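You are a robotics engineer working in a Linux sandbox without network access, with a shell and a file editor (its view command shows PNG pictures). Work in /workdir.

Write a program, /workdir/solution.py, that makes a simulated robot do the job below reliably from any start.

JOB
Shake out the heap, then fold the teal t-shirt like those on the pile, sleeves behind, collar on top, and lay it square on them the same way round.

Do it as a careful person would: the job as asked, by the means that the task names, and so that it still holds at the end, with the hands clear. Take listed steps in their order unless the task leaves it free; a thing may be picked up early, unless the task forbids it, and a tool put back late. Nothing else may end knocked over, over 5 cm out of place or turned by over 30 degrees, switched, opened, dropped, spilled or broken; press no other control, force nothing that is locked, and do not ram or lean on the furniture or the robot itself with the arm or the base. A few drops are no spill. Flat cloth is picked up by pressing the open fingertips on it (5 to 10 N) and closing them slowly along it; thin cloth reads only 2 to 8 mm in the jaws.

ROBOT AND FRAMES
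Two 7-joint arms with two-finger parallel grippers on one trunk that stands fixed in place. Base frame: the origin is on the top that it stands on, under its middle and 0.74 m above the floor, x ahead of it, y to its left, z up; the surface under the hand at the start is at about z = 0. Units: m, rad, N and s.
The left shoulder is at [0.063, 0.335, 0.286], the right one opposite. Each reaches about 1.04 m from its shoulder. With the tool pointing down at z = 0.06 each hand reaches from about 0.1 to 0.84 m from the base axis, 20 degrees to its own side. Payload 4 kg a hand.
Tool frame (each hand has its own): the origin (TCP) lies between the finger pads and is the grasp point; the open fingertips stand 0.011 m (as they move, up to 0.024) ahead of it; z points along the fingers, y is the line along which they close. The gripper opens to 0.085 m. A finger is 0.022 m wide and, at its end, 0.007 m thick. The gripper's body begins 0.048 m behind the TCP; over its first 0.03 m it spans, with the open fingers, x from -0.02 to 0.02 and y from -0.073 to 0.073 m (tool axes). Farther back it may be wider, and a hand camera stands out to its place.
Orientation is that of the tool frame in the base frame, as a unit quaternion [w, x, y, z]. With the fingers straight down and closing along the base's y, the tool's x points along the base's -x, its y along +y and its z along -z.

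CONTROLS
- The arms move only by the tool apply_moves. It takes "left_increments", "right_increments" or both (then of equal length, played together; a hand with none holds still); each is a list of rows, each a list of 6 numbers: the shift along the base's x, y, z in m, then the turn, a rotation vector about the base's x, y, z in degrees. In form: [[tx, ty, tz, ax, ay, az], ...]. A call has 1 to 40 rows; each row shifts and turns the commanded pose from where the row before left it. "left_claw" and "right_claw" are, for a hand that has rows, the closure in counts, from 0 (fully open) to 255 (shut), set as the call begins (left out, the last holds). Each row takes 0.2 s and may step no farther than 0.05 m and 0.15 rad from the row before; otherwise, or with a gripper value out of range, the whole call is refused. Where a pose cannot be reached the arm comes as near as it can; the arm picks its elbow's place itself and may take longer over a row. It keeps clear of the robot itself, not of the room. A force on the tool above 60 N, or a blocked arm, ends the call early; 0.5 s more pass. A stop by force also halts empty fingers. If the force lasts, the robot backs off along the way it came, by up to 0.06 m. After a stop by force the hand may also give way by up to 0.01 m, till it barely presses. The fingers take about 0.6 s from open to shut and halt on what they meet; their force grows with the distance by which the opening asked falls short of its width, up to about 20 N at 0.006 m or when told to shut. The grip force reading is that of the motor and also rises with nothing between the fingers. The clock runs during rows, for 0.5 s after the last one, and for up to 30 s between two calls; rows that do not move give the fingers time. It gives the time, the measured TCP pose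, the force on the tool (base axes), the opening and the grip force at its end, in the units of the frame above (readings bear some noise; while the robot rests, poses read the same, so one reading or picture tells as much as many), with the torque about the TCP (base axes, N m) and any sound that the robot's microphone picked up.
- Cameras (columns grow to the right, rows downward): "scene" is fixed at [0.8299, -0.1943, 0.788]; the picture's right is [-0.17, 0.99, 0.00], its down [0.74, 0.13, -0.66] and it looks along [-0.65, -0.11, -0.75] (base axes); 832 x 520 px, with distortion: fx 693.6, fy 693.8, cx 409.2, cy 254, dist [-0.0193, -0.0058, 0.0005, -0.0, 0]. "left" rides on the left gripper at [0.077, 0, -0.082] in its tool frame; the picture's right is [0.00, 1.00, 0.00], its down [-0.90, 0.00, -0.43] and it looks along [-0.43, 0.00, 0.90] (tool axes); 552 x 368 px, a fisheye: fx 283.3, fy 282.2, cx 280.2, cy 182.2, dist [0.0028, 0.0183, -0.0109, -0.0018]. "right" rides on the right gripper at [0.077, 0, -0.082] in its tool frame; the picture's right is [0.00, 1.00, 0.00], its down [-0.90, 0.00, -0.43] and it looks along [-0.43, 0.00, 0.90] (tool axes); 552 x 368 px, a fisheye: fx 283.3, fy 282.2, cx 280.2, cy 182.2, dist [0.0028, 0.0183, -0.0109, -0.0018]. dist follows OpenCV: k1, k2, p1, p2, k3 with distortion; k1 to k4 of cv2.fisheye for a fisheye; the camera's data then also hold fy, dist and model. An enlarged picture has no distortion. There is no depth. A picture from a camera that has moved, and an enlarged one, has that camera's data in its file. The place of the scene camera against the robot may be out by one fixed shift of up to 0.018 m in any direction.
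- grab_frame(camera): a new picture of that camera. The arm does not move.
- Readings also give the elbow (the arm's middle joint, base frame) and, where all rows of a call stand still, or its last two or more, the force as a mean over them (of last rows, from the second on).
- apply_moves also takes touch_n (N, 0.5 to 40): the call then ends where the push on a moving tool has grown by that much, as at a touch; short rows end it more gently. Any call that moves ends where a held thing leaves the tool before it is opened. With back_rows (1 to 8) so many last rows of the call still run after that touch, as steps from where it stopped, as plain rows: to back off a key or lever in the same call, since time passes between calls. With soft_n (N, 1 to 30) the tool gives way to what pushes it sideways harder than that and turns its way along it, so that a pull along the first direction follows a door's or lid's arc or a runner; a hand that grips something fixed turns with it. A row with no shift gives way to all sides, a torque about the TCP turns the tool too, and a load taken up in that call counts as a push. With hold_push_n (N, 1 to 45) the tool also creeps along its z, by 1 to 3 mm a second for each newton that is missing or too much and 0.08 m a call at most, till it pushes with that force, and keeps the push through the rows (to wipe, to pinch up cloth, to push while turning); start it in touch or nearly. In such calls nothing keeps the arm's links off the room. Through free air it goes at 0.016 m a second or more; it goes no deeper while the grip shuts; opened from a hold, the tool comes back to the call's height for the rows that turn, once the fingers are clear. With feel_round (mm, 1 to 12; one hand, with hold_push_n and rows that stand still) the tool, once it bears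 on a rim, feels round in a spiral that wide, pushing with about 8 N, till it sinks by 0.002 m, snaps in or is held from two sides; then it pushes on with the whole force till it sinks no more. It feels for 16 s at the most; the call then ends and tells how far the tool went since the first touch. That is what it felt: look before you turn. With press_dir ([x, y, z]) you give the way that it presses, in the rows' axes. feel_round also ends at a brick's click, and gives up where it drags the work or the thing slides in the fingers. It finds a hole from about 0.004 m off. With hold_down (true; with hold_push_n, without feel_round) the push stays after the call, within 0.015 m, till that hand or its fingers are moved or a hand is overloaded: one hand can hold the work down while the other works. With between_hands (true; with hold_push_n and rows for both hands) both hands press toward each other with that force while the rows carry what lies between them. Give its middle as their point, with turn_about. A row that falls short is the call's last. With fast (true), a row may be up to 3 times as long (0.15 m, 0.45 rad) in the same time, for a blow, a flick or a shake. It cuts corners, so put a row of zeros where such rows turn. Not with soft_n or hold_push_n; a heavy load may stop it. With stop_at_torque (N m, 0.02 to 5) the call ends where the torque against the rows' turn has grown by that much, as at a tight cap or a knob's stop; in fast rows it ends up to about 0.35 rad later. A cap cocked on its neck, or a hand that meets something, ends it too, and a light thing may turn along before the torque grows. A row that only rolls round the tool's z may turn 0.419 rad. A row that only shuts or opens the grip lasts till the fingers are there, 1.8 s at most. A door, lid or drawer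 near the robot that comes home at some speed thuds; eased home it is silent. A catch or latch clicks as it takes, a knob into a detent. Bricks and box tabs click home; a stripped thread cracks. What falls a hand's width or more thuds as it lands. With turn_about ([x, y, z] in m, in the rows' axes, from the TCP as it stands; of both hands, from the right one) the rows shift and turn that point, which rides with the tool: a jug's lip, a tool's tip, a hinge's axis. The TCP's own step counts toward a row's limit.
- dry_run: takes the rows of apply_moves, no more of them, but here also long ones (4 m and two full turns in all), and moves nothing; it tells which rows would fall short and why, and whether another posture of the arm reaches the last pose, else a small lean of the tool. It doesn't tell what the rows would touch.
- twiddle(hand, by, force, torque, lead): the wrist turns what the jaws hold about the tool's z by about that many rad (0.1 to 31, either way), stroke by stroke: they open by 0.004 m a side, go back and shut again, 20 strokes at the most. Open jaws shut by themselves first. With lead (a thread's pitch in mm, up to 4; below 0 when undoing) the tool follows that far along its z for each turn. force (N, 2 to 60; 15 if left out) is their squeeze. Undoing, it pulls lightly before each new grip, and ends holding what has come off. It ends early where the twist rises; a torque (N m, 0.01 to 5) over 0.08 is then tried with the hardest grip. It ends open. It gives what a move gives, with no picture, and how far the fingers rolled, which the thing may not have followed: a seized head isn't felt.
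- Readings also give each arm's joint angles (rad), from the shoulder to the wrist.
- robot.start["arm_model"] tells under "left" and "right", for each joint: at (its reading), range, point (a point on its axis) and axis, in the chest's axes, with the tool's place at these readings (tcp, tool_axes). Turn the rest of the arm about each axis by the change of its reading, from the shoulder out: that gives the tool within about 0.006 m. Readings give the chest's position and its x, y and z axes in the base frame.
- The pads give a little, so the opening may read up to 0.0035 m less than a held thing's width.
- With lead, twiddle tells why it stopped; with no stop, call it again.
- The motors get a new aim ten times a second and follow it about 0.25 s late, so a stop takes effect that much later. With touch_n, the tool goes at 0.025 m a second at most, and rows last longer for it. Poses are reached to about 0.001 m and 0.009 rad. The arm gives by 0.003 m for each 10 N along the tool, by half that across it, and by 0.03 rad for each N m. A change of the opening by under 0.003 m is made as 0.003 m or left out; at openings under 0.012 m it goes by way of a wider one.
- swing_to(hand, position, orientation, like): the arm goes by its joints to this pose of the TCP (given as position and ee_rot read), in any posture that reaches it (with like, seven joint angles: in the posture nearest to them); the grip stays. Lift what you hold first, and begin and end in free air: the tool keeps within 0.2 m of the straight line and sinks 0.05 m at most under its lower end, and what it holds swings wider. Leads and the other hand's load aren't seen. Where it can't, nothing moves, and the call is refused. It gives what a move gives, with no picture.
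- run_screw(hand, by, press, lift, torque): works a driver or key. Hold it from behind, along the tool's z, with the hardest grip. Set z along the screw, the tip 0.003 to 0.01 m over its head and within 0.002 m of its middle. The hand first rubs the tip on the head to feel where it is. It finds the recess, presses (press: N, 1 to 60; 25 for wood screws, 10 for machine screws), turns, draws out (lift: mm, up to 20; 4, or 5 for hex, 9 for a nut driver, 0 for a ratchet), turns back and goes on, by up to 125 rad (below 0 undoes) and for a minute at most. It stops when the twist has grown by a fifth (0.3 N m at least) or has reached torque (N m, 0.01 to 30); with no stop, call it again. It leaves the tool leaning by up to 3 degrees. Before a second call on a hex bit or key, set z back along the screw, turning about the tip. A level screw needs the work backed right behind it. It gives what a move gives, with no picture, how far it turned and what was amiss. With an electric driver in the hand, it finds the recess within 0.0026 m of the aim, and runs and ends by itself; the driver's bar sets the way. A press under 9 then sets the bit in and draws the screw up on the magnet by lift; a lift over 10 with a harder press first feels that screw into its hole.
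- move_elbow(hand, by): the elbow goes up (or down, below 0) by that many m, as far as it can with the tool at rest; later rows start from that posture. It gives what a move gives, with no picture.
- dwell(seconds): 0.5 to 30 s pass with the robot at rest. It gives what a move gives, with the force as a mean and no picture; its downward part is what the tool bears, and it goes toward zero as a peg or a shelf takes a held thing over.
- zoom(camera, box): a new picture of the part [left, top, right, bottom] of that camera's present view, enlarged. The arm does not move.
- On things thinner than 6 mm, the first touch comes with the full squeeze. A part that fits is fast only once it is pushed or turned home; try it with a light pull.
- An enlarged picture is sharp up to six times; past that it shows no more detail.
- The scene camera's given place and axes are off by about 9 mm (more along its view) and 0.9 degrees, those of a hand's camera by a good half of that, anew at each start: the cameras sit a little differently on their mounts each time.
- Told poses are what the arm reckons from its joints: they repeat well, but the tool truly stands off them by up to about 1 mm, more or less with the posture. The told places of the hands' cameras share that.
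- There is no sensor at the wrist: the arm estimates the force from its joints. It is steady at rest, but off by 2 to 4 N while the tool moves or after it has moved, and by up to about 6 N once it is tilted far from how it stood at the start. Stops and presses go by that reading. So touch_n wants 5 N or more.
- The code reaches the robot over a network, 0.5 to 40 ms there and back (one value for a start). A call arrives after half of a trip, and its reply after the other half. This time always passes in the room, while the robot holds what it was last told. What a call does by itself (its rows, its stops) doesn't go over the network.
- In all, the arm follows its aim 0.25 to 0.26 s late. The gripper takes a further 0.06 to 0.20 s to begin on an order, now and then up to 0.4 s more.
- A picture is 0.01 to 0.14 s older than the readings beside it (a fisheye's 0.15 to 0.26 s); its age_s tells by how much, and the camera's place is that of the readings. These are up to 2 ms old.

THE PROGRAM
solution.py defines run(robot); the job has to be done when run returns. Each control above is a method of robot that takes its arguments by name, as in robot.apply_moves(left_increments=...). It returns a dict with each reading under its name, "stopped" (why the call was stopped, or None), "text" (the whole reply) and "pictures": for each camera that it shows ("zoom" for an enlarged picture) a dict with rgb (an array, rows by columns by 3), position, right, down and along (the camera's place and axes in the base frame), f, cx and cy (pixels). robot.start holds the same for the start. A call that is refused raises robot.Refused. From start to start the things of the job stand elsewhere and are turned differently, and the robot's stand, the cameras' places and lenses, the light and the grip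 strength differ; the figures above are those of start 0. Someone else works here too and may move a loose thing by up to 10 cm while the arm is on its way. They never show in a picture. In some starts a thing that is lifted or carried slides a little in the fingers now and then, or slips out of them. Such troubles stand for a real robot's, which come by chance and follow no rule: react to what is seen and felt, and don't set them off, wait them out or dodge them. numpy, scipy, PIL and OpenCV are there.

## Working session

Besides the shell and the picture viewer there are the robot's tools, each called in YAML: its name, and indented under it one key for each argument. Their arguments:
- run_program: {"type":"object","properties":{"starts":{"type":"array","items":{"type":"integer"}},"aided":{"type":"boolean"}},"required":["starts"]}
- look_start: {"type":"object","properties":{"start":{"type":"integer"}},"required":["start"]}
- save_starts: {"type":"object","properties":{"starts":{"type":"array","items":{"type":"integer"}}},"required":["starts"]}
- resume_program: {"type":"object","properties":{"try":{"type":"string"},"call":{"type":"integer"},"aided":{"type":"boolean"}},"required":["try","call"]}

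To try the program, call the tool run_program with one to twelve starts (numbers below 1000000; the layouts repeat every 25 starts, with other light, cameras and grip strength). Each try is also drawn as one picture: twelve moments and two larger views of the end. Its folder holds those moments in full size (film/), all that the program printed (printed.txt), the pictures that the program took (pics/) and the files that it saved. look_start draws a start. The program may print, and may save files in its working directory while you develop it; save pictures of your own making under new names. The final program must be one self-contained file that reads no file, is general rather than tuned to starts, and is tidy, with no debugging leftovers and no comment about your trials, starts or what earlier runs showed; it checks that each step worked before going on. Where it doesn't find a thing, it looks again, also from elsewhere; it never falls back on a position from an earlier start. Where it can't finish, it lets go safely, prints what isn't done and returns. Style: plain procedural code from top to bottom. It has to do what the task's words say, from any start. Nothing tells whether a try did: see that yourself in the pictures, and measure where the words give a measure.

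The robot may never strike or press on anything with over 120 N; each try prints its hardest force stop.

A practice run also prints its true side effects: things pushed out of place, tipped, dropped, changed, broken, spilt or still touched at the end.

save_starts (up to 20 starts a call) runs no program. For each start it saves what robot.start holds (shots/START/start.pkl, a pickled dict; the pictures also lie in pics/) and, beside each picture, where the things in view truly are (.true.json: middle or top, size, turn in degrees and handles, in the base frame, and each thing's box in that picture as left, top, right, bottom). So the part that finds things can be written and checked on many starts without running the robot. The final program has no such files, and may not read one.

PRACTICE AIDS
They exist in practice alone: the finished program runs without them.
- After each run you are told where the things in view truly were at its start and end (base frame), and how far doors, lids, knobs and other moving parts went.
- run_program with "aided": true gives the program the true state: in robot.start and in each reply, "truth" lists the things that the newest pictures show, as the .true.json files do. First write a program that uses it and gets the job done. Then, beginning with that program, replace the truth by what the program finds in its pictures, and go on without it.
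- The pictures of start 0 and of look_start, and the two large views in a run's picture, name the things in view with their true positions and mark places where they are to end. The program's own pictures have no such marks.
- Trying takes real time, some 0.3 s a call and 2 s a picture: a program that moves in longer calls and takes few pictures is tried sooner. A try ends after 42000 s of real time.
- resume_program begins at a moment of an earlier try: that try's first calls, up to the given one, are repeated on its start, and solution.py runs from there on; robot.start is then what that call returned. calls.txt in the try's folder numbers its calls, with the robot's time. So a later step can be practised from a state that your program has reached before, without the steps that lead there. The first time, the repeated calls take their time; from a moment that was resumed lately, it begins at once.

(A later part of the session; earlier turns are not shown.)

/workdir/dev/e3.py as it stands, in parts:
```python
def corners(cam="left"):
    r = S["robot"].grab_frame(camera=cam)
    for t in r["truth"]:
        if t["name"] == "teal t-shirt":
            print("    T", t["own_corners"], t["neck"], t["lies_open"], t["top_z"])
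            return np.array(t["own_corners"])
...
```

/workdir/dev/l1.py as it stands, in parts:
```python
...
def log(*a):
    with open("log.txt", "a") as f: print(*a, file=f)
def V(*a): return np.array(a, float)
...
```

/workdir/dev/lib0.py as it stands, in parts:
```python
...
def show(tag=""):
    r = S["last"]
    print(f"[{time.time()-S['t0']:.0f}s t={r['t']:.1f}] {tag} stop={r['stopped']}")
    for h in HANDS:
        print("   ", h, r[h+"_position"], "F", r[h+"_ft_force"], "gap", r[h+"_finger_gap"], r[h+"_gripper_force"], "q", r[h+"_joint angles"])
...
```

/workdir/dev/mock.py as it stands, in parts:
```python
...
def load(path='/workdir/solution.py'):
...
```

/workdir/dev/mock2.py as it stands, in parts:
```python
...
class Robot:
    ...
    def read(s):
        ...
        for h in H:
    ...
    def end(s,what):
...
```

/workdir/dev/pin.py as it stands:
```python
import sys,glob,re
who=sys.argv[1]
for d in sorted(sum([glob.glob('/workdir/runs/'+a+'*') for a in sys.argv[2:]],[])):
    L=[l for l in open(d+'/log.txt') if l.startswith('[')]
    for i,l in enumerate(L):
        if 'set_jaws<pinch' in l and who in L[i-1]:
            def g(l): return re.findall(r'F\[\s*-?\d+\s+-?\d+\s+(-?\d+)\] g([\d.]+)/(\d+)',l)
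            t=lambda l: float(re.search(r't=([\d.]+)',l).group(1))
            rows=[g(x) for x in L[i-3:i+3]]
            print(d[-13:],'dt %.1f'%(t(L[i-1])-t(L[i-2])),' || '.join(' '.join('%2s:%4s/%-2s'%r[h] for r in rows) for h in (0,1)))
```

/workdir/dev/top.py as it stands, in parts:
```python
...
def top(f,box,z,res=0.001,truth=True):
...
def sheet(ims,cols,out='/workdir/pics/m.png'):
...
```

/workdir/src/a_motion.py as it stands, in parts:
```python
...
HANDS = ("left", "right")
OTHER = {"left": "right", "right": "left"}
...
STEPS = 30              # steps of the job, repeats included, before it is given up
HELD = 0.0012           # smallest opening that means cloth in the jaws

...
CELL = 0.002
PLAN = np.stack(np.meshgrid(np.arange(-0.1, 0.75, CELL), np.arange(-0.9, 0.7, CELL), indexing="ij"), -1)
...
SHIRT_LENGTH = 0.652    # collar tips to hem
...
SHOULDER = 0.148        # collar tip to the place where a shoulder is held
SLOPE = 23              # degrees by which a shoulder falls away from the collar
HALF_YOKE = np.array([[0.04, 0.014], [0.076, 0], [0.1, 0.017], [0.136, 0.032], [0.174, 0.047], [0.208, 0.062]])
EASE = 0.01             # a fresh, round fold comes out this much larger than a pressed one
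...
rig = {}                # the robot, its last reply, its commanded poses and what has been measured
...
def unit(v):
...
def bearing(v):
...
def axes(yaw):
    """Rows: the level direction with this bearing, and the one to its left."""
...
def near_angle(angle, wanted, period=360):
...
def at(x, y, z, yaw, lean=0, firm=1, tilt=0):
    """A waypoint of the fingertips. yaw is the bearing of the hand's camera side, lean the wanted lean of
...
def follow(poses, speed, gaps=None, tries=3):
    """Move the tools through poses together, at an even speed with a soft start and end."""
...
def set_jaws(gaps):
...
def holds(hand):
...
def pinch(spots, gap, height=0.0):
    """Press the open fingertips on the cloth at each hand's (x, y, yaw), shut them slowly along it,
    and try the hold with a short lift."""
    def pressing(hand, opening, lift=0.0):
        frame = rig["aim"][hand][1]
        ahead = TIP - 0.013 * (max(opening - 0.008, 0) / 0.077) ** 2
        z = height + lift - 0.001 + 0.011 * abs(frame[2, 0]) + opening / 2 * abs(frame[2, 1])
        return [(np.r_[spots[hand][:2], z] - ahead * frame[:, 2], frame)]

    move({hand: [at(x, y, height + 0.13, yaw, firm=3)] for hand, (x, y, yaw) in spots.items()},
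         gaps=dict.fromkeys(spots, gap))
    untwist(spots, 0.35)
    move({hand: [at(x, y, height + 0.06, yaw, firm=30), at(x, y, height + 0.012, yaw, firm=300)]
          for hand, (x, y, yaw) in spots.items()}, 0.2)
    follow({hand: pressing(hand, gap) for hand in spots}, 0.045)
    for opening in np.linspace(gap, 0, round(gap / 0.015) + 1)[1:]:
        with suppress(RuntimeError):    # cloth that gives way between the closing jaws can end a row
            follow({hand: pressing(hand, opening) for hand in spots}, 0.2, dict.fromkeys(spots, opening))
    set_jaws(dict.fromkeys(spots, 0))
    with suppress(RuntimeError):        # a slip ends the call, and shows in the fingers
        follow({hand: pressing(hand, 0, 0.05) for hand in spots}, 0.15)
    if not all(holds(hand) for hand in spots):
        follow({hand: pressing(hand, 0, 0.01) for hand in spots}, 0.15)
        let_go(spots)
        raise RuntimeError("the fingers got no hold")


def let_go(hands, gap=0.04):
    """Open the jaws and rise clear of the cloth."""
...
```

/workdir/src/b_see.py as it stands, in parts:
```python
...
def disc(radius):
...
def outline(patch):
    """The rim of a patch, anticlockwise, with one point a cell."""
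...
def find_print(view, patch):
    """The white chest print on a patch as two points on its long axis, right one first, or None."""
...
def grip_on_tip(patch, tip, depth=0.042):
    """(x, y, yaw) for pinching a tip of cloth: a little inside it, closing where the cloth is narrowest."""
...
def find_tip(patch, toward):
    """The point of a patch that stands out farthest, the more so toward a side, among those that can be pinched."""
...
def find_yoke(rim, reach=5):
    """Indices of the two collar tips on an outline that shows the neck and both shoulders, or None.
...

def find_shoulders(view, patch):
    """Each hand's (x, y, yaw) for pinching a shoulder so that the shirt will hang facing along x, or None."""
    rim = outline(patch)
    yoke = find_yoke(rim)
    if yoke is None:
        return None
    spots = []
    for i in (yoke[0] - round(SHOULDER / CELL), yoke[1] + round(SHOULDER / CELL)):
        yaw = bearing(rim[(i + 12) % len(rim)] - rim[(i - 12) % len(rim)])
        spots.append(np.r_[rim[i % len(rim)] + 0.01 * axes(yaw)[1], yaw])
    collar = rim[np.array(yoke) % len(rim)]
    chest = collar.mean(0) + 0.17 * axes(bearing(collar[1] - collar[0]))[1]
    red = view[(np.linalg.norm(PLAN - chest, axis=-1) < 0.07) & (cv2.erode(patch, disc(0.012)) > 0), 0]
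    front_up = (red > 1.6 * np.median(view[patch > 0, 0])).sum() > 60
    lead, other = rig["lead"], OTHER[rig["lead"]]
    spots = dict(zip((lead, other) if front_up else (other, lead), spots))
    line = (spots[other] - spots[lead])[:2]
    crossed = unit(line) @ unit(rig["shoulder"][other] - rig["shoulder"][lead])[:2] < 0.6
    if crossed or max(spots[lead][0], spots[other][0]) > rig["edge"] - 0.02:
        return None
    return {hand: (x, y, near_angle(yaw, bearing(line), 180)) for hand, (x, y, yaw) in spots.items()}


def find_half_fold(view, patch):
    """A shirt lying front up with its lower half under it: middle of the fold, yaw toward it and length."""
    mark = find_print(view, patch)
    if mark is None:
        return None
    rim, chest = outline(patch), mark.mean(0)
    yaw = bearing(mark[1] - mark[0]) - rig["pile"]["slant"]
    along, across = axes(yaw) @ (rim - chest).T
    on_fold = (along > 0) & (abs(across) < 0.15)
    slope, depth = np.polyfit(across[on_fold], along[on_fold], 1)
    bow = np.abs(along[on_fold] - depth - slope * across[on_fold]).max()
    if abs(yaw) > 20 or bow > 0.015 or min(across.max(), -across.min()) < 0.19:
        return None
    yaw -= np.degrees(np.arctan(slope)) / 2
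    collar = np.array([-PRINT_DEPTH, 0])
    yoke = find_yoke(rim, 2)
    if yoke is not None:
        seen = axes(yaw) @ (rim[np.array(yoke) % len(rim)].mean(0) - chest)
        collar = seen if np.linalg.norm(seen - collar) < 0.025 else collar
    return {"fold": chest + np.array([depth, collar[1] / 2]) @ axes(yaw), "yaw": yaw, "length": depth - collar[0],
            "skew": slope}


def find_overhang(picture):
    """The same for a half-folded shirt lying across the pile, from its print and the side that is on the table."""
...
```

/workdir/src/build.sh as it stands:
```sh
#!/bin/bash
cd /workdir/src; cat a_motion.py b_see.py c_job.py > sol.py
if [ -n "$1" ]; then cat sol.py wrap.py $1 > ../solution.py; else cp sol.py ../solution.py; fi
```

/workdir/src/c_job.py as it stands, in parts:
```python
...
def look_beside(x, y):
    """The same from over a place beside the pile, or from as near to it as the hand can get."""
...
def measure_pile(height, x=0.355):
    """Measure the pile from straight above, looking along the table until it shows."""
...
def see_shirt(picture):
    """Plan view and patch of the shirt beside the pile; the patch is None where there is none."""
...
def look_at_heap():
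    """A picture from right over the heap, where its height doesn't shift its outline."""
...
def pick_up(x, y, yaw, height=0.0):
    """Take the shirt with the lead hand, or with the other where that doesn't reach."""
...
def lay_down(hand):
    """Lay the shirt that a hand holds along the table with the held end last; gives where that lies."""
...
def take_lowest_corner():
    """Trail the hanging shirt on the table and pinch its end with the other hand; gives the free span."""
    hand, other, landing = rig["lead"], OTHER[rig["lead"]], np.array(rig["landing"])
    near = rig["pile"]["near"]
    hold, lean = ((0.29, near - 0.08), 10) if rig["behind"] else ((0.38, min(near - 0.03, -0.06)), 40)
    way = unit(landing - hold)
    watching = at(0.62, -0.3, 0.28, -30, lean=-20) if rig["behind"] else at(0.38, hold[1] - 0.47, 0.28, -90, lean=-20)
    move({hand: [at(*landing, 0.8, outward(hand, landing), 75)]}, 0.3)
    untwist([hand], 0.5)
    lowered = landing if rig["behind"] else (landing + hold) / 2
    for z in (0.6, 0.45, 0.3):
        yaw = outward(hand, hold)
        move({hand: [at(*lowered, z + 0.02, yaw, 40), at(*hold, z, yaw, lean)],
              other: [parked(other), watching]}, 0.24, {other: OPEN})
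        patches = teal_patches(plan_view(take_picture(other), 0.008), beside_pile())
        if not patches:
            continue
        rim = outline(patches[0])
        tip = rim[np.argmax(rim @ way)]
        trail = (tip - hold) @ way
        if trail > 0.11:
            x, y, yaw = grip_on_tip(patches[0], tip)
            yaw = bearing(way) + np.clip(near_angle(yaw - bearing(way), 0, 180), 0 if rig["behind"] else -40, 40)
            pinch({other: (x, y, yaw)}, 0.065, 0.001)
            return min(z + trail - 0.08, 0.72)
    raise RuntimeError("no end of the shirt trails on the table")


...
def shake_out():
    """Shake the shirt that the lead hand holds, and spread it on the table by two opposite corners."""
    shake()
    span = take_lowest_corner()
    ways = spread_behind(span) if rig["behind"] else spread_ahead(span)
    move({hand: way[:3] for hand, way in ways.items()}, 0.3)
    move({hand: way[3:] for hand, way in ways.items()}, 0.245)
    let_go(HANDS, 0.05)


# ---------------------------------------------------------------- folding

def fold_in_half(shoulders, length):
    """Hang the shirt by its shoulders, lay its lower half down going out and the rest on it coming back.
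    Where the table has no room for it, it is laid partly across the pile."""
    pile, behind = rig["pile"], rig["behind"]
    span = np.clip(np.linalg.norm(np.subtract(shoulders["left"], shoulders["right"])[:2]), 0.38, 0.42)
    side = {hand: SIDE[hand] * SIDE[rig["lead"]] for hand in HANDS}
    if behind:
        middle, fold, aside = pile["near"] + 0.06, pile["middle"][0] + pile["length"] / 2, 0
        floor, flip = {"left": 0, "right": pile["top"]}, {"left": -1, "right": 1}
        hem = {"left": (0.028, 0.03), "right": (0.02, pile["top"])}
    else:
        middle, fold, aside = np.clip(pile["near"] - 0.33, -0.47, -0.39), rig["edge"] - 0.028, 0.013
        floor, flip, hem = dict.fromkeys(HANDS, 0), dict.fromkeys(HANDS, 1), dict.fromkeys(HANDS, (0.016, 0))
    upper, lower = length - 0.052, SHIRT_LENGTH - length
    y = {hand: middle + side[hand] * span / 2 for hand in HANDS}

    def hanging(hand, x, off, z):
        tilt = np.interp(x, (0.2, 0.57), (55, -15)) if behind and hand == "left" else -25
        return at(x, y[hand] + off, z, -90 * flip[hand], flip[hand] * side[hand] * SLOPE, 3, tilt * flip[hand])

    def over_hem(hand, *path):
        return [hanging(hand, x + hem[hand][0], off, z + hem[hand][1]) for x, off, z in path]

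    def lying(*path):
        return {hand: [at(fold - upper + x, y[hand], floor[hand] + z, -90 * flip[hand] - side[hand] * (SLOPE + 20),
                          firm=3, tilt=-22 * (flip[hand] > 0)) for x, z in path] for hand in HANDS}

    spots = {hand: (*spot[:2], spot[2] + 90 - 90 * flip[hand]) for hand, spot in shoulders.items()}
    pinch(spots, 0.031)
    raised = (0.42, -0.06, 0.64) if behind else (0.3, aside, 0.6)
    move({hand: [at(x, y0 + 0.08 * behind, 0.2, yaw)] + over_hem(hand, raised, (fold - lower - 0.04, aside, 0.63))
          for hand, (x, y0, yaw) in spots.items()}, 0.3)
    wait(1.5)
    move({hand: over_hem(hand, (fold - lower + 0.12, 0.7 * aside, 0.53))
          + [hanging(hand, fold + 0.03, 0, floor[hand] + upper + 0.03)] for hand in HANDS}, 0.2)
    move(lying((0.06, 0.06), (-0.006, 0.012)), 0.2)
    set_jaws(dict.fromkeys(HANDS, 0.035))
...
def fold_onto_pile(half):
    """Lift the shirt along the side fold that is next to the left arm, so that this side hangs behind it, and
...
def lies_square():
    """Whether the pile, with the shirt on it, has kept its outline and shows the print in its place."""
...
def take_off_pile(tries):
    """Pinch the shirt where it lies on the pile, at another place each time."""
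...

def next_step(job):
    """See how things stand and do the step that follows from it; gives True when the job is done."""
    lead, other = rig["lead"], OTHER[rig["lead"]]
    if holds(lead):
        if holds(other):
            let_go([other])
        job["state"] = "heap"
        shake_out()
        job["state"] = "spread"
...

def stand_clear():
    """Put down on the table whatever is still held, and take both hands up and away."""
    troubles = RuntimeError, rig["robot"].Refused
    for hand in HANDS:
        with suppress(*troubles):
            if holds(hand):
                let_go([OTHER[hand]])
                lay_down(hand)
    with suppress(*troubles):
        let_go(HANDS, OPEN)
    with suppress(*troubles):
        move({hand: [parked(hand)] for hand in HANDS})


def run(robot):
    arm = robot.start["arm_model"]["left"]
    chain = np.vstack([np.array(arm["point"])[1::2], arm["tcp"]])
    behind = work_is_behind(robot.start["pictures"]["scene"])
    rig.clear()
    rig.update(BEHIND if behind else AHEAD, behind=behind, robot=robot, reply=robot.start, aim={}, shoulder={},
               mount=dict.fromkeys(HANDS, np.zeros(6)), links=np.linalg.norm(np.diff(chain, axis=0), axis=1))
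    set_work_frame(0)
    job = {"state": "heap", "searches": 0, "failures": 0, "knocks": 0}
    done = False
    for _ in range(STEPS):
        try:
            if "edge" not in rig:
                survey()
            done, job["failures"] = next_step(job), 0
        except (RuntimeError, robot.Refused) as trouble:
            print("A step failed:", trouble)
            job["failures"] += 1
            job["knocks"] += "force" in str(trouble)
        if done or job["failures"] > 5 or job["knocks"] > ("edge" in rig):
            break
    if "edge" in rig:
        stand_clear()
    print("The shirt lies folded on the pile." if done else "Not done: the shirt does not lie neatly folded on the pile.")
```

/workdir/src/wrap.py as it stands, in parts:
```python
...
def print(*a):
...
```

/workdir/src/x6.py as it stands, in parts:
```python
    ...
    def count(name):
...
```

View /workdir/pics/m.png

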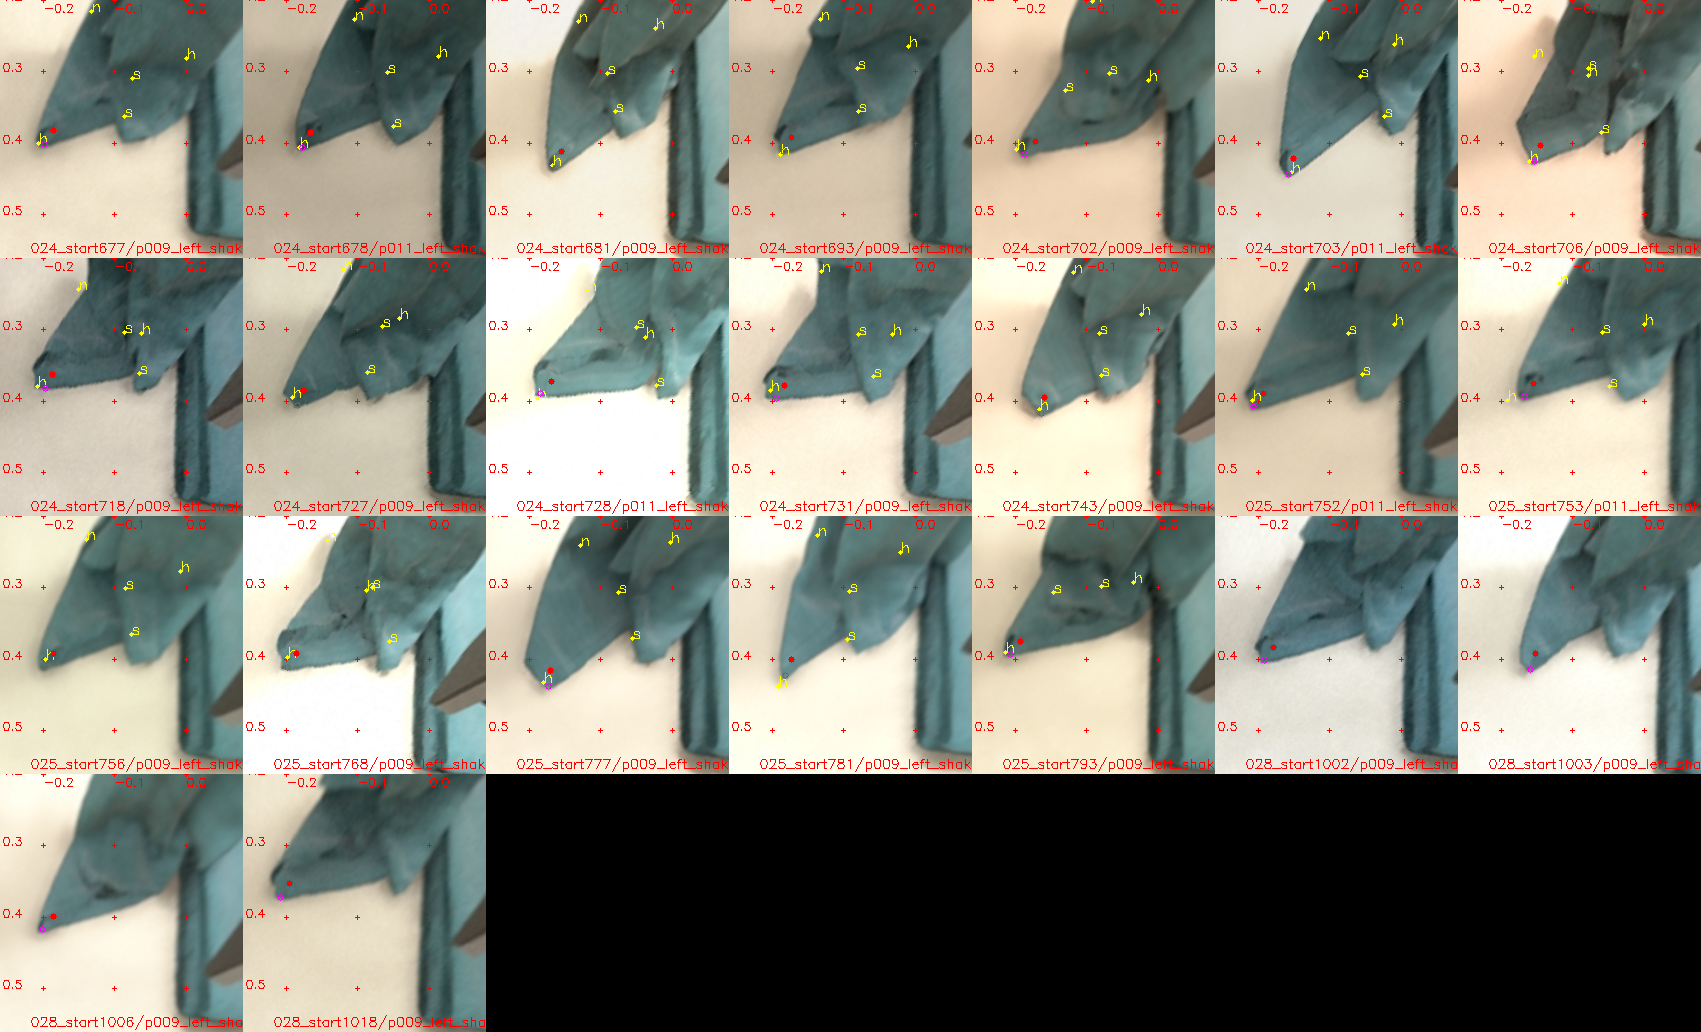

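```bash
cd /workdir/dev; cat > nosh.py <<'E'
import sys,glob,re,os; sys.path.insert(0,'/workdir/dev')
from top import *
ims=[]
for d in sorted(sum([glob.glob('/workdir/runs/'+a+'*') for a in sys.argv[1:]],[])):
    last=None
    if not os.path.exists(d+'/log.txt'): continue
    for line in open(d+'/log.txt'):
        m=re.match(r'\s+(p\d+_right\S+) call',line)
        if m: last=m.group(1)
        if '-> find_shoulders None' in line and os.path.exists(f'{d}/{last}.pkl'):
            ims.append(top(f'{d}/{last}.pkl',(0.0,0.64,-0.78,0.04),0.004,0.0022))
print(len(ims)); sheet(ims[-20:],5)
E
python3 nosh.py 01[4-9] 02
```

```text
33
```

View /workdir/pics/m.png

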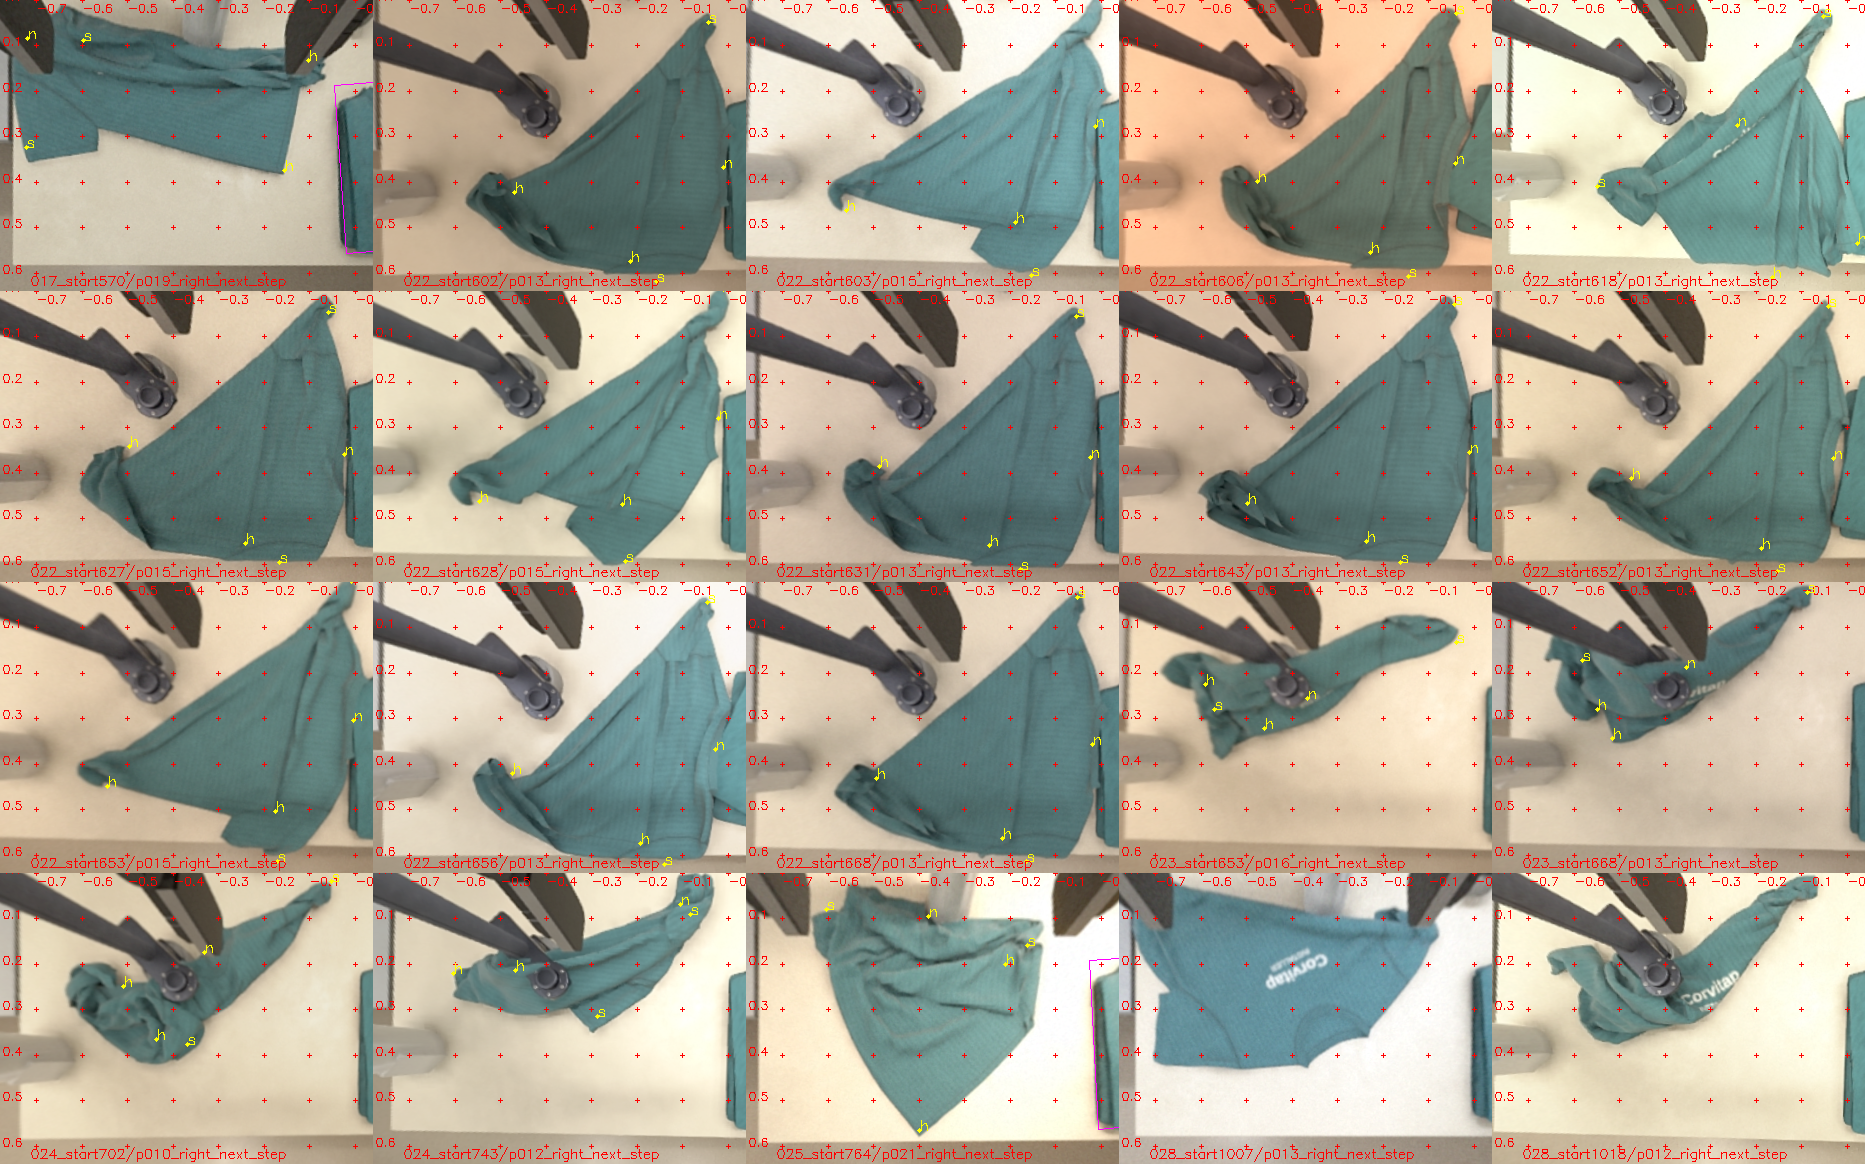

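```bash
cd /workdir/dev; python3 pin.py fold_onto_pile 027 028 | cut -c1-170; python3 - <<'E'
import subprocess,re,numpy as np
for who in ('fold_in_half','fold_onto_pile'):
    out=subprocess.run(['python3','pin.py',who,'01','02'],capture_output=True,text=True).stdout
    R=[]
    for l in out.splitlines():
        for part in l.split('||'):
            v=re.findall(r'(-?\d+):\s*([\d.]+)/(\d+)',part)
            if len(v)==6: R.append([float(v[1][1]),float(v[2][1]),float(v[2][2]),float(v[4][1])])
    R=np.array(R); w=R[:,2]<12
    print(who,len(R),'weak',w.sum(),'drop of weak: mean %.1f sd %.1f'%((R[w,0]-R[w,1]).mean(),(R[w,0]-R[w,1]).std()),'corr',np.corrcoef(R[w,0],R[w,1])[0,1],'lost',R[R[:,3]==0])
E
```

```text
/027_start825 dt 5.5  3:29.2/0   2:14.4/2   4: 7.6/12  4: 7.6/11 -2: 6.8/10  1: 6.8/9  || 11:29.2/2  10:14.4/4  10: 7.6/15 10: 7.6/15  0: 7.2/14  0: 7.2/14
/027_start826 dt 5.5  3:28.4/1   2:14.7/2   4: 6.8/18  4: 6.8/17  0: 6.8/17 -1: 6.4/17 ||  8:28.8/2   9:14.3/4   9: 8.8/10  9: 8.8/9   0: 7.7/6  -1: 7.7/6 
/027_start829 dt 5.5  4:28.5/2   4:13.2/2   4: 6.0/15  4: 6.0/16  0: 5.3/42 -1: 5.3/43 || 10:30.0/3  10:14.0/1   9: 7.3/16  9: 7.3/16 -2: 6.7/13 -2: 6.5/12
/027_start830 dt 1.8  4:30.5/2   5:16.3/3   6: 7.2/16  6: 7.2/15 -2: 7.2/15 -2: 7.2/15 ||  8:29.5/2  10:16.1/3  10: 7.2/14 10: 7.2/15 -1: 6.5/14 -3: 6.5/14
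/027_start832 dt 5.5  6:28.0/2   4:12.7/5   5: 7.6/10  5: 7.6/9   1: 7.6/8  -1: 7.1/9  || 11:29.5/2  11:12.5/5  11: 7.6/11 11: 7.6/10  0: 7.1/9  -1: 7.1/10
/027_start833 dt 5.5  4:27.5/1   5:15.6/2   4: 7.1/10  4: 7.1/10  1: 6.8/8   0: 6.8/9  || 10:30.9/2  10:12.9/2  10: 8.5/14 10: 8.5/14  1: 8.5/13  1: 8.5/13
/027_start834 dt 5.5  3:29.1/0   2:15.2/2   2: 6.7/9   2: 6.7/9  -1: 6.7/8  -2: 6.7/8  ||  8:29.6/2   6:15.2/4   5: 6.4/32  5: 6.4/32 -2: 6.4/31 -2: 6.1/32
/027_start835 dt 5.6  4:29.6/2   5:12.4/2   4: 6.4/28  5: 6.4/29  0: 6.4/29  0: 6.4/28 || 12:28.8/3   9:13.2/4   9: 6.4/15  9: 6.4/14 -2: 5.2/37 -3: 4.8/37
/027_start836 dt 5.5  4:29.1/2   5:14.4/1   5: 8.1/14  5: 8.1/14 -2: 6.9/12 -2: 6.9/11 || 10:27.9/2  10:14.4/0  10: 8.7/10 10: 8.7/10  0: 7.5/7  -2: 7.5/6 
/027_start837 dt 5.5  4:29.6/2   5:14.0/2   5: 6.8/13  5: 6.8/12 -3: 6.8/12 -1: 6.8/12 || 12:28.9/2  11:14.8/4  11: 8.8/11 11: 8.8/11  0: 8.1/8   0: 7.5/7 
/027_start838 dt 5.5  5:28.9/1   6:14.8/2   4: 6.7/14  4: 6.7/15  0: 6.3/14 -1: 6.3/14 || 12:29.2/3  12:15.5/4  11: 8.5/10 11: 8.5/9   1: 7.8/8  -1: 7.8/8 
/027_start839 dt 5.6  5:27.7/2   5:13.7/5   5: 8.1/16  5: 8.1/16  0: 8.1/15  2: 7.3/14 ||  5:29.1/1   5:13.2/3   4: 6.7/15  4: 6.7/15 -3: 4.8/32 -2: 4.8/32
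028_start1000 dt 5.5  2:29.2/1   3:14.8/0   2: 8.0/7   2: 8.0/7   0: 8.0/7  -1: 8.0/7  || 11:30.8/3  10:13.6/5  10: 8.0/14 10: 8.0/14 -1: 7.6/12 -1: 7.6/13
028_start1001 dt 5.6  5:28.8/0   3:12.8/2   2: 7.2/7   2: 7.2/7  -3: 6.8/7   1: 6.8/6  || 12:27.6/2  11:13.6/4  10: 6.8/19 10: 6.8/19 -2: 6.4/19 -2: 6.4/18
028_start1002 dt 5.6  5:30.0/2   6:14.3/3   5: 7.3/7   5: 7.3/7   1: 7.3/6  -1: 6.7/6  ||  9:30.0/2   7:14.3/3   7: 8.7/9   7: 8.7/9  -2: 8.1/8  -1: 8.1/7 
028_start1003 dt 5.5  6:29.4/1   5:12.5/4   7: 7.7/16  7: 7.7/16 -1: 6.7/14 -1: 6.4/14 ||  9:28.8/2   9:14.1/3   7: 7.7/11  7: 7.7/11 -2: 7.0/10 -2: 7.0/10
028_start1004 dt 5.5  3:28.1/0   3:11.5/4   3: 6.5/20  3: 6.5/20 -1: 6.5/20  0: 6.5/20 || 10:28.1/2   8:14.9/0   8: 7.9/8   8: 7.9/10  0: 7.2/6  -2: 7.2/6 
028_start1005 dt 1.5  5:29.7/2   4:15.2/2   4: 6.4/16  4: 6.4/16 -1: 6.4/16 -2: 6.0/15 || 11:30.4/3  14:14.7/0  12: 7.6/16 12: 7.6/16  0: 7.1/16  2: 7.1/16
028_start1006 dt 5.5  7:29.1/2   7:13.7/3   7: 6.7/14  7: 6.7/14 -3: 6.7/13 -1: 6.4/13 || 11:28.8/2   9:14.0/4  10: 8.1/14 10: 8.1/15  0: 7.6/12 -2: 7.6/13
028_start1008 dt 5.5  4:29.5/2   4:15.6/2   5: 7.9/8   5: 7.9/8   0: 7.9/8   0: 7.6/7  ||  9:29.5/2   9:15.6/4   9: 8.4/10  9: 8.4/9  -2: 7.6/7  -2: 7.2/6 
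028_start1009 dt 5.5  5:29.3/1   4:15.2/2   5: 7.5/8   5: 7.5/9   0: 6.7/6   0: 6.7/6  || 14:31.2/3  14:16.5/5  13: 7.5/19 13: 7.5/19  1: 7.3/17  0: 6.7/17
028_start1010 dt 5.5  3:29.6/1   2:13.3/3   2: 6.6/12  2: 6.6/13  0: 6.6/12 -1: 6.6/11 ||  8:30.0/3   8:13.3/6   8: 6.6/17  8: 6.6/17 -2: 6.2/16 -2: 6.2/16
fold_in_half 152 weak 108 drop of weak: mean 9.3 sd 3.8 corr 0.3284688402856614 lost [[14.5  6.1  3.   0. ]
 [15.6  6.   2.   0. ]
 [16.   6.   4.   0. ]
 [16.   6.5  2.   0. ]]
fold_onto_pile 132 weak 51 drop of weak: mean 10.0 sd 8.6 corr -0.7131145970591061 lost []
```

```bash
cd /workdir; cp -r src dev/src_028; cd src; python3 - <<'E'
def sub(s,a,b):
    assert s.count(a)==1,(s.count(a),a); return s.replace(a,b)
s=open('a_motion.py').read()
s=sub(s,"""    for opening in np.linspace(gap, 0, round(gap / 0.015) + 1)[1:]:
        with suppress(RuntimeError):    # cloth that gives way between the closing jaws can end a row
            follow({hand: pressing(hand, opening) for hand in spots}, 0.2, dict.fromkeys(spots, opening))
    set_jaws(dict.fromkeys(spots, 0))
    with suppress(RuntimeError):        # a slip ends the call, and shows in the fingers
        follow({hand: pressing(hand, 0, 0.05) for hand in spots}, 0.15)
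""","""    closing = [(opening, 0) for opening in np.linspace(gap, 0, round(gap / 0.015) + 1)[1:-1]]
    for opening, lift in closing + [(0.008, 0), (0, 0), (0, 0.004), (0, 0.05)]:
        with suppress(RuntimeError):    # cloth that gives way or slips ends a call; the opening tells which it was
            follow({hand: pressing(hand, opening, lift) for hand in spots}, 0.15, dict.fromkeys(spots, opening))
""")
s=sub(s,"""SLOPE = 23 ""","""SLEEVE = 0.32           # collar tip to the end of a sleeve
SLOPE = 23 """)
s=sub(s,"""HELD = 0.0012 ""","""TRIES = 4               # pinches at one place before another is tried
HELD = 0.0012 """)
open('a_motion.py','w').write(s)

s=open('b_see.py').read()
a=s.index("def find_shoulders"); b=s.index("def find_half_fold")
s=s[:a]+'''def along_shoulders(view, patch, distance, inset=0.0):
    """(x, y, yaw) inside the outline at this distance from either collar tip, or None where the neck doesn't show.
    The wearer's left side comes first."""
    rim = outline(patch)
    yoke = find_yoke(rim)
    if yoke is None:
        return None
    spots = []
    for i in (yoke[0] - round(distance / CELL), yoke[1] + round(distance / CELL)):
        yaw = bearing(rim[(i + 12) % len(rim)] - rim[(i - 12) % len(rim)])
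        spots.append(np.r_[rim[i % len(rim)] + inset * axes(yaw)[1], yaw])
    collar = rim[np.array(yoke) % len(rim)]
    chest = collar.mean(0) + 0.17 * axes(bearing(collar[1] - collar[0]))[1]
    red = view[(np.linalg.norm(PLAN - chest, axis=-1) < 0.07) & (cv2.erode(patch, disc(0.012)) > 0), 0]
    front_up = (red > 1.6 * np.median(view[patch > 0, 0])).sum() > 60
    return spots if front_up else spots[::-1]


def find_shoulders(view, patch, deeper):
    """Each hand's (x, y, yaw) for pinching a shoulder so that the shirt will hang facing along x, or None."""
    spots = along_shoulders(view, patch, SHOULDER, 0.01 + deeper / 2)
    if spots is None:
        return None
    lead, other = rig["lead"], OTHER[rig["lead"]]
    line = (spots[1] - spots[0])[:2]
    crossed = unit(line) @ unit(rig["shoulder"][other] - rig["shoulder"][lead])[:2] < 0.6
    if crossed or max(spots[0][0], spots[1][0]) > rig["edge"] - 0.02:
        return None
    return {hand: (x, y, near_angle(yaw, bearing(line), 180)) for hand, (x, y, yaw) in zip((lead, other), spots)}


'''+s[b:]
open('b_see.py','w').write(s)

s=open('c_job.py').read()
s=sub(s,"""    way = unit(landing - hold)
    watching = at(0.62, -0.3, 0.28, -30, lean=-20) if rig["behind"] else at(0.38, hold[1] - 0.47, 0.28, -90, lean=-20)
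""","""    watching = at(0.62, -0.3, 0.28, -30, lean=-20) if rig["behind"] else at(0.38, hold[1] - 0.47, 0.28, -90, lean=-20)
    way, drag = unit(watching[:2] - hold), bearing(landing - hold)
""")
s=sub(s,"for z in (0.6, 0.45, 0.3):","for z, least in ((0.6, 0.11), (0.53, 0.13), (0.42, 0.15), (0.28, 0.11)):")
s=sub(s,"if trail > 0.11:","if trail > least:")
s=sub(s,"yaw = bearing(way) + np.clip(near_angle(yaw - bearing(way), 0, 180)","yaw = drag + np.clip(near_angle(yaw - drag, 0, 180)")
s=sub(s,"return min(z + trail - 0.08, 0.72)","return min(z + (tip - hold) @ axes(drag)[0] - 0.08, 0.72)")
s=sub(s,"""        trail = (tip - hold) @ way
        if trail > least:""","""        if (tip - hold) @ way > least:""")
s=sub(s,'''by two opposite corners."""''','''by two opposite corners.
    Gives whether it hung long enough to have been held by a corner."""''')
s=sub(s,"""    let_go(HANDS, 0.05)
""","""    let_go(HANDS, 0.05)
    return span > 0.58
""")
s=sub(s,"def fold_in_half(shoulders, length):","def fold_in_half(shoulders, length, deeper):")
s=sub(s,"upper, lower = length - 0.052, SHIRT_LENGTH - length","upper, lower = length - 0.052 - deeper, SHIRT_LENGTH - length")
s=sub(s,"pinch(spots, 0.031)","pinch(spots, 0.031 + deeper)")
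a=s.index("def next_step"); b=s.index("def stand_clear")
s=s[:a]+'''def side_to_take(job, view, patch):
    """Toward which side to look for a tip to shake the shirt by. Held by the wearer's left sleeve, it spreads with
    the shoulders ready for both hands; where that sleeve isn't known, any corner leads to it in the end."""
    if job["state"] == "heap":
        return -0.03, 0.015
    if job["state"] == "halved":
        return 0, -0.3 if find_print(view, patch) is None else 0.3
    sleeves = along_shoulders(view, patch, SLEEVE)
    if sleeves:
        return 3 * (sleeves[0][:2] - PLAN[patch > 0].mean(0))
    same_corner = job["by corner"] and job["spreads"] % 3
    return (-0.3, 0.3) if same_corner else (0.5, 0)


def next_step(job):
    """See how things stand and do the step that follows from it; gives True when the job is done."""
    lead, other = rig["lead"], OTHER[rig["lead"]]
    if holds(lead):
        job["state"] = "heap"
        if holds(other):
            let_go([other])
        if job["failures"] > 2:
            lay_down(lead)
        else:
            job.update({"by corner": shake_out(), "state": "spread", "spreads": job["spreads"] + 1})
        return False
    if holds(other):
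        job["state"] = "heap"
        pick_up(*lay_down(other), -90)
        return False

    picture = look_at_heap() if job["state"] == "heap" else look_beside(0.43, -0.39)
    view, patch = see_shirt(picture)
    if patch is None:
        job["searches"] += 1
        take_off_pile(job["searches"] - 1)
        return False

    length = rig["pile"]["length"] + EASE
    if job["state"] == "halved" and job["failures"] < TRIES:
        half = find_overhang(picture) if rig["behind"] else find_half_fold(view, patch)
        if half and abs(half["length"] - length) < 0.02 and abs(half["skew"]) < 0.1:
            if not rig["behind"]:
                measure_pile(rig["pile"]["top"])
            fold_onto_pile(half)
            job["state"] = "heap"
            return lies_square()
    if job["state"] == "spread" and job["failures"] < TRIES:
        deeper = 0.006 * job["failures"]
        shoulders = find_shoulders(view, patch, deeper)
        if shoulders:
            fold_in_half(shoulders, length, deeper)
            job["state"] = "halved"
            return False

    tip = find_tip(patch, side_to_take(job, view, patch))
    if tip is None:
        raise RuntimeError("no part of the shirt lies within reach")
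    pick_up(*grip_on_tip(patch, tip, 0.042 + 0.03 * (job["failures"] % TRIES)))
    return False


'''+s[b:]
s=sub(s,'''job = {"state": "heap", "searches": 0,''','''job = {"state": "heap", "spreads": 0, "searches": 0,''')
s=sub(s,'''job["failures"] > 5''','''job["failures"] >= 2 * TRIES''')
open('c_job.py','w').write(s)
E
./build.sh; cd ../dev; python3 names.py; sed -n 1,200p mock2.py | tail -32
```

```text
unused: []
            s.check()
        s.t+=0.2*n+0.5; return s.end(f'r{n:2d}')
    def swing_to(s,hand,position,orientation,like):
        o=orientation; a=s.cmd[hand][0]; s.cmd[hand]=(np.array(position),Rot.from_quat([*o[1:],o[0]]).as_matrix()); b=s.cmd[hand][0]
        q0=s.q[hand]; q1=step(hand,np.array(like),*s.cmd[hand],it=20); s.begin(); dev=0; sink=0
        for f in np.linspace(0,1,15):
            s.q[hand]=q0+f*(q1-q0); s.check(); p=emu.fk(hand,s.q[hand])[0]
            dev=max(dev,np.linalg.norm(np.linspace(a,b,50)-p,axis=1).min()); sink=max(sink,min(a[2],b[2])-p[2])
        s.t+=0.8+abs(q0-q1).max()/0.35
        return s.end(f'swing d{dev:.2f} off{abs(q1-like).max():.2f}'+(' BAD' if dev>0.19 or sink>0.045 else ''))
    def dwell(s,seconds): s.t+=seconds; return s.read()
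def scenario(m,start,py,yaw,quiet=False,px=0.365):
    r=Robot(start,quiet); st=m.STEPS; m.STEPS=0; m.print=lambda *a:None; m.run(r); m.STEPS=st
    def W(p):
        p=np.r_[p[:2],0.]; return m.to_work((p-[0.2,-0.4,0])@emu.RZ(-135) if r.turned else p)[:2]
    r.W=W
    def fp(*a):
        mid=W([px,py]); y=m.bearing(W(np.array([px,py])+m.axes(yaw)[0])-mid)
        return dict(middle=mid,yaw=y,length=.347,width=.27,top=.038,near=mid[1]-.138,slant=90,print=mid+np.array([[.02,-.04],[.02,.04]])@m.axes(y))
    m.find_pile=fp; m.true_up_camera=lambda *a:0.038; m.find_table_edge=lambda p:0.575; m.take_picture=lambda h:h; m.plan_view=lambda p,z:p
    return r
def blob(m,c,rad=0.04): return (np.linalg.norm(m.PLAN-c,axis=-1)<rad).astype(np.uint8)
if __name__=='__main__':
    m=load('/workdir/src/sol.py'); start,py,yaw=int(sys.argv[1]),float(sys.argv[2]),float(sys.argv[3]); r=scenario(m,start,py,yaw,len(sys.argv)>4)
    try:
        m.survey(); m.pick_up(*r.W([0.25,-0.234]),130)
        m.teal_patches=lambda *a:[blob(m,m.where('right')[:2]+[0.13,-0.05] if r.turned else m.where('left')[:2]+[0.04,-0.11])]
        m.shake_out(); m.look_beside(0.43,-0.39)
        m.fold_in_half({'right':(0.2,-0.085,-12),'left':(0.5,-0.35,-70)} if r.turned else {'left':(0.23,-0.145,-20),'right':(0.5,-0.44,-76)},0.357); m.look_beside(0.43,-0.39)
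        m.fold_onto_pile(dict(fold=np.array([0.52,0.06 if r.turned else -0.4]),yaw=0,length=.357,skew=0)); m.lies_square(); m.stand_clear()
    except RuntimeError as e: print('FAIL',e,[f'{f.name}:{f.lineno}' for f in traceback.extract_tb(e.__traceback__)][1:-2])
    if r.quiet: print(start,py,yaw,'t',round(r.t)); print(*r.bad,sep='\n')
```

```bash
cd /workdir/dev; sed -i "s/-76)},0.357)/-76)},0.357,0)/" mock2.py; (timeout 250 python3 mock2.py 0 0.1 2 q | tail -3; timeout 250 python3 mock2.py 2 0.155 0 q | head -2 | cut -c1-100); cat > nosh.py <<'E'
import sys,glob,re,os; sys.path.insert(0,'/workdir/dev')
from top import *
from mock import load
M=load('/workdir/src/sol.py'); ims=[]
for a in sys.argv[1:]:
    for f in sorted(glob.glob('/workdir/runs/'+a+'*.pkl')):
        p,T=pickle.load(open(f,'rb')); M.rig.update(p['rig']); view,patch=M.see_shirt(p); box=(-0.04,0.64,-0.78,0.04); res=0.0022
        im=top(f,box,0.004,res); px=lambda q:(int(round((q[1]-box[2])/res)),int(round((q[0]-box[0])/res)))
        for n,c in ((1,(255,0,255)),(3,(0,0,255))):
            tip=M.find_tip(patch,M.side_to_take({'state':'spread','by corner':True,'spreads':n},view,patch)); x,y,yaw=M.grip_on_tip(patch,tip); d=M.axes(yaw)[1]*0.0375
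            cv2.line(im,px(V(x,y)-d),px(V(x,y)+d),c,4-n)
        ims.append(im)
sheet(ims,5)
E
python3 nosh.py 024_start702/p010 024_start743/p012 025_start764/p021 028_start1007/p013 028_start1007/p011 028_start1018/p012 028_start1002/p010 028_start1003/p010 028_start1000/p009
```

```text
0 0.1 2.0 t 125

2 0.155 0.0 t 157
 46 t= 94.8 shake_out    r17 gap 0.17 wall 0.12 lamp 0.27 mast 0.117 0.044 lim j3 -0.32 j6 0.08 [0.7
```

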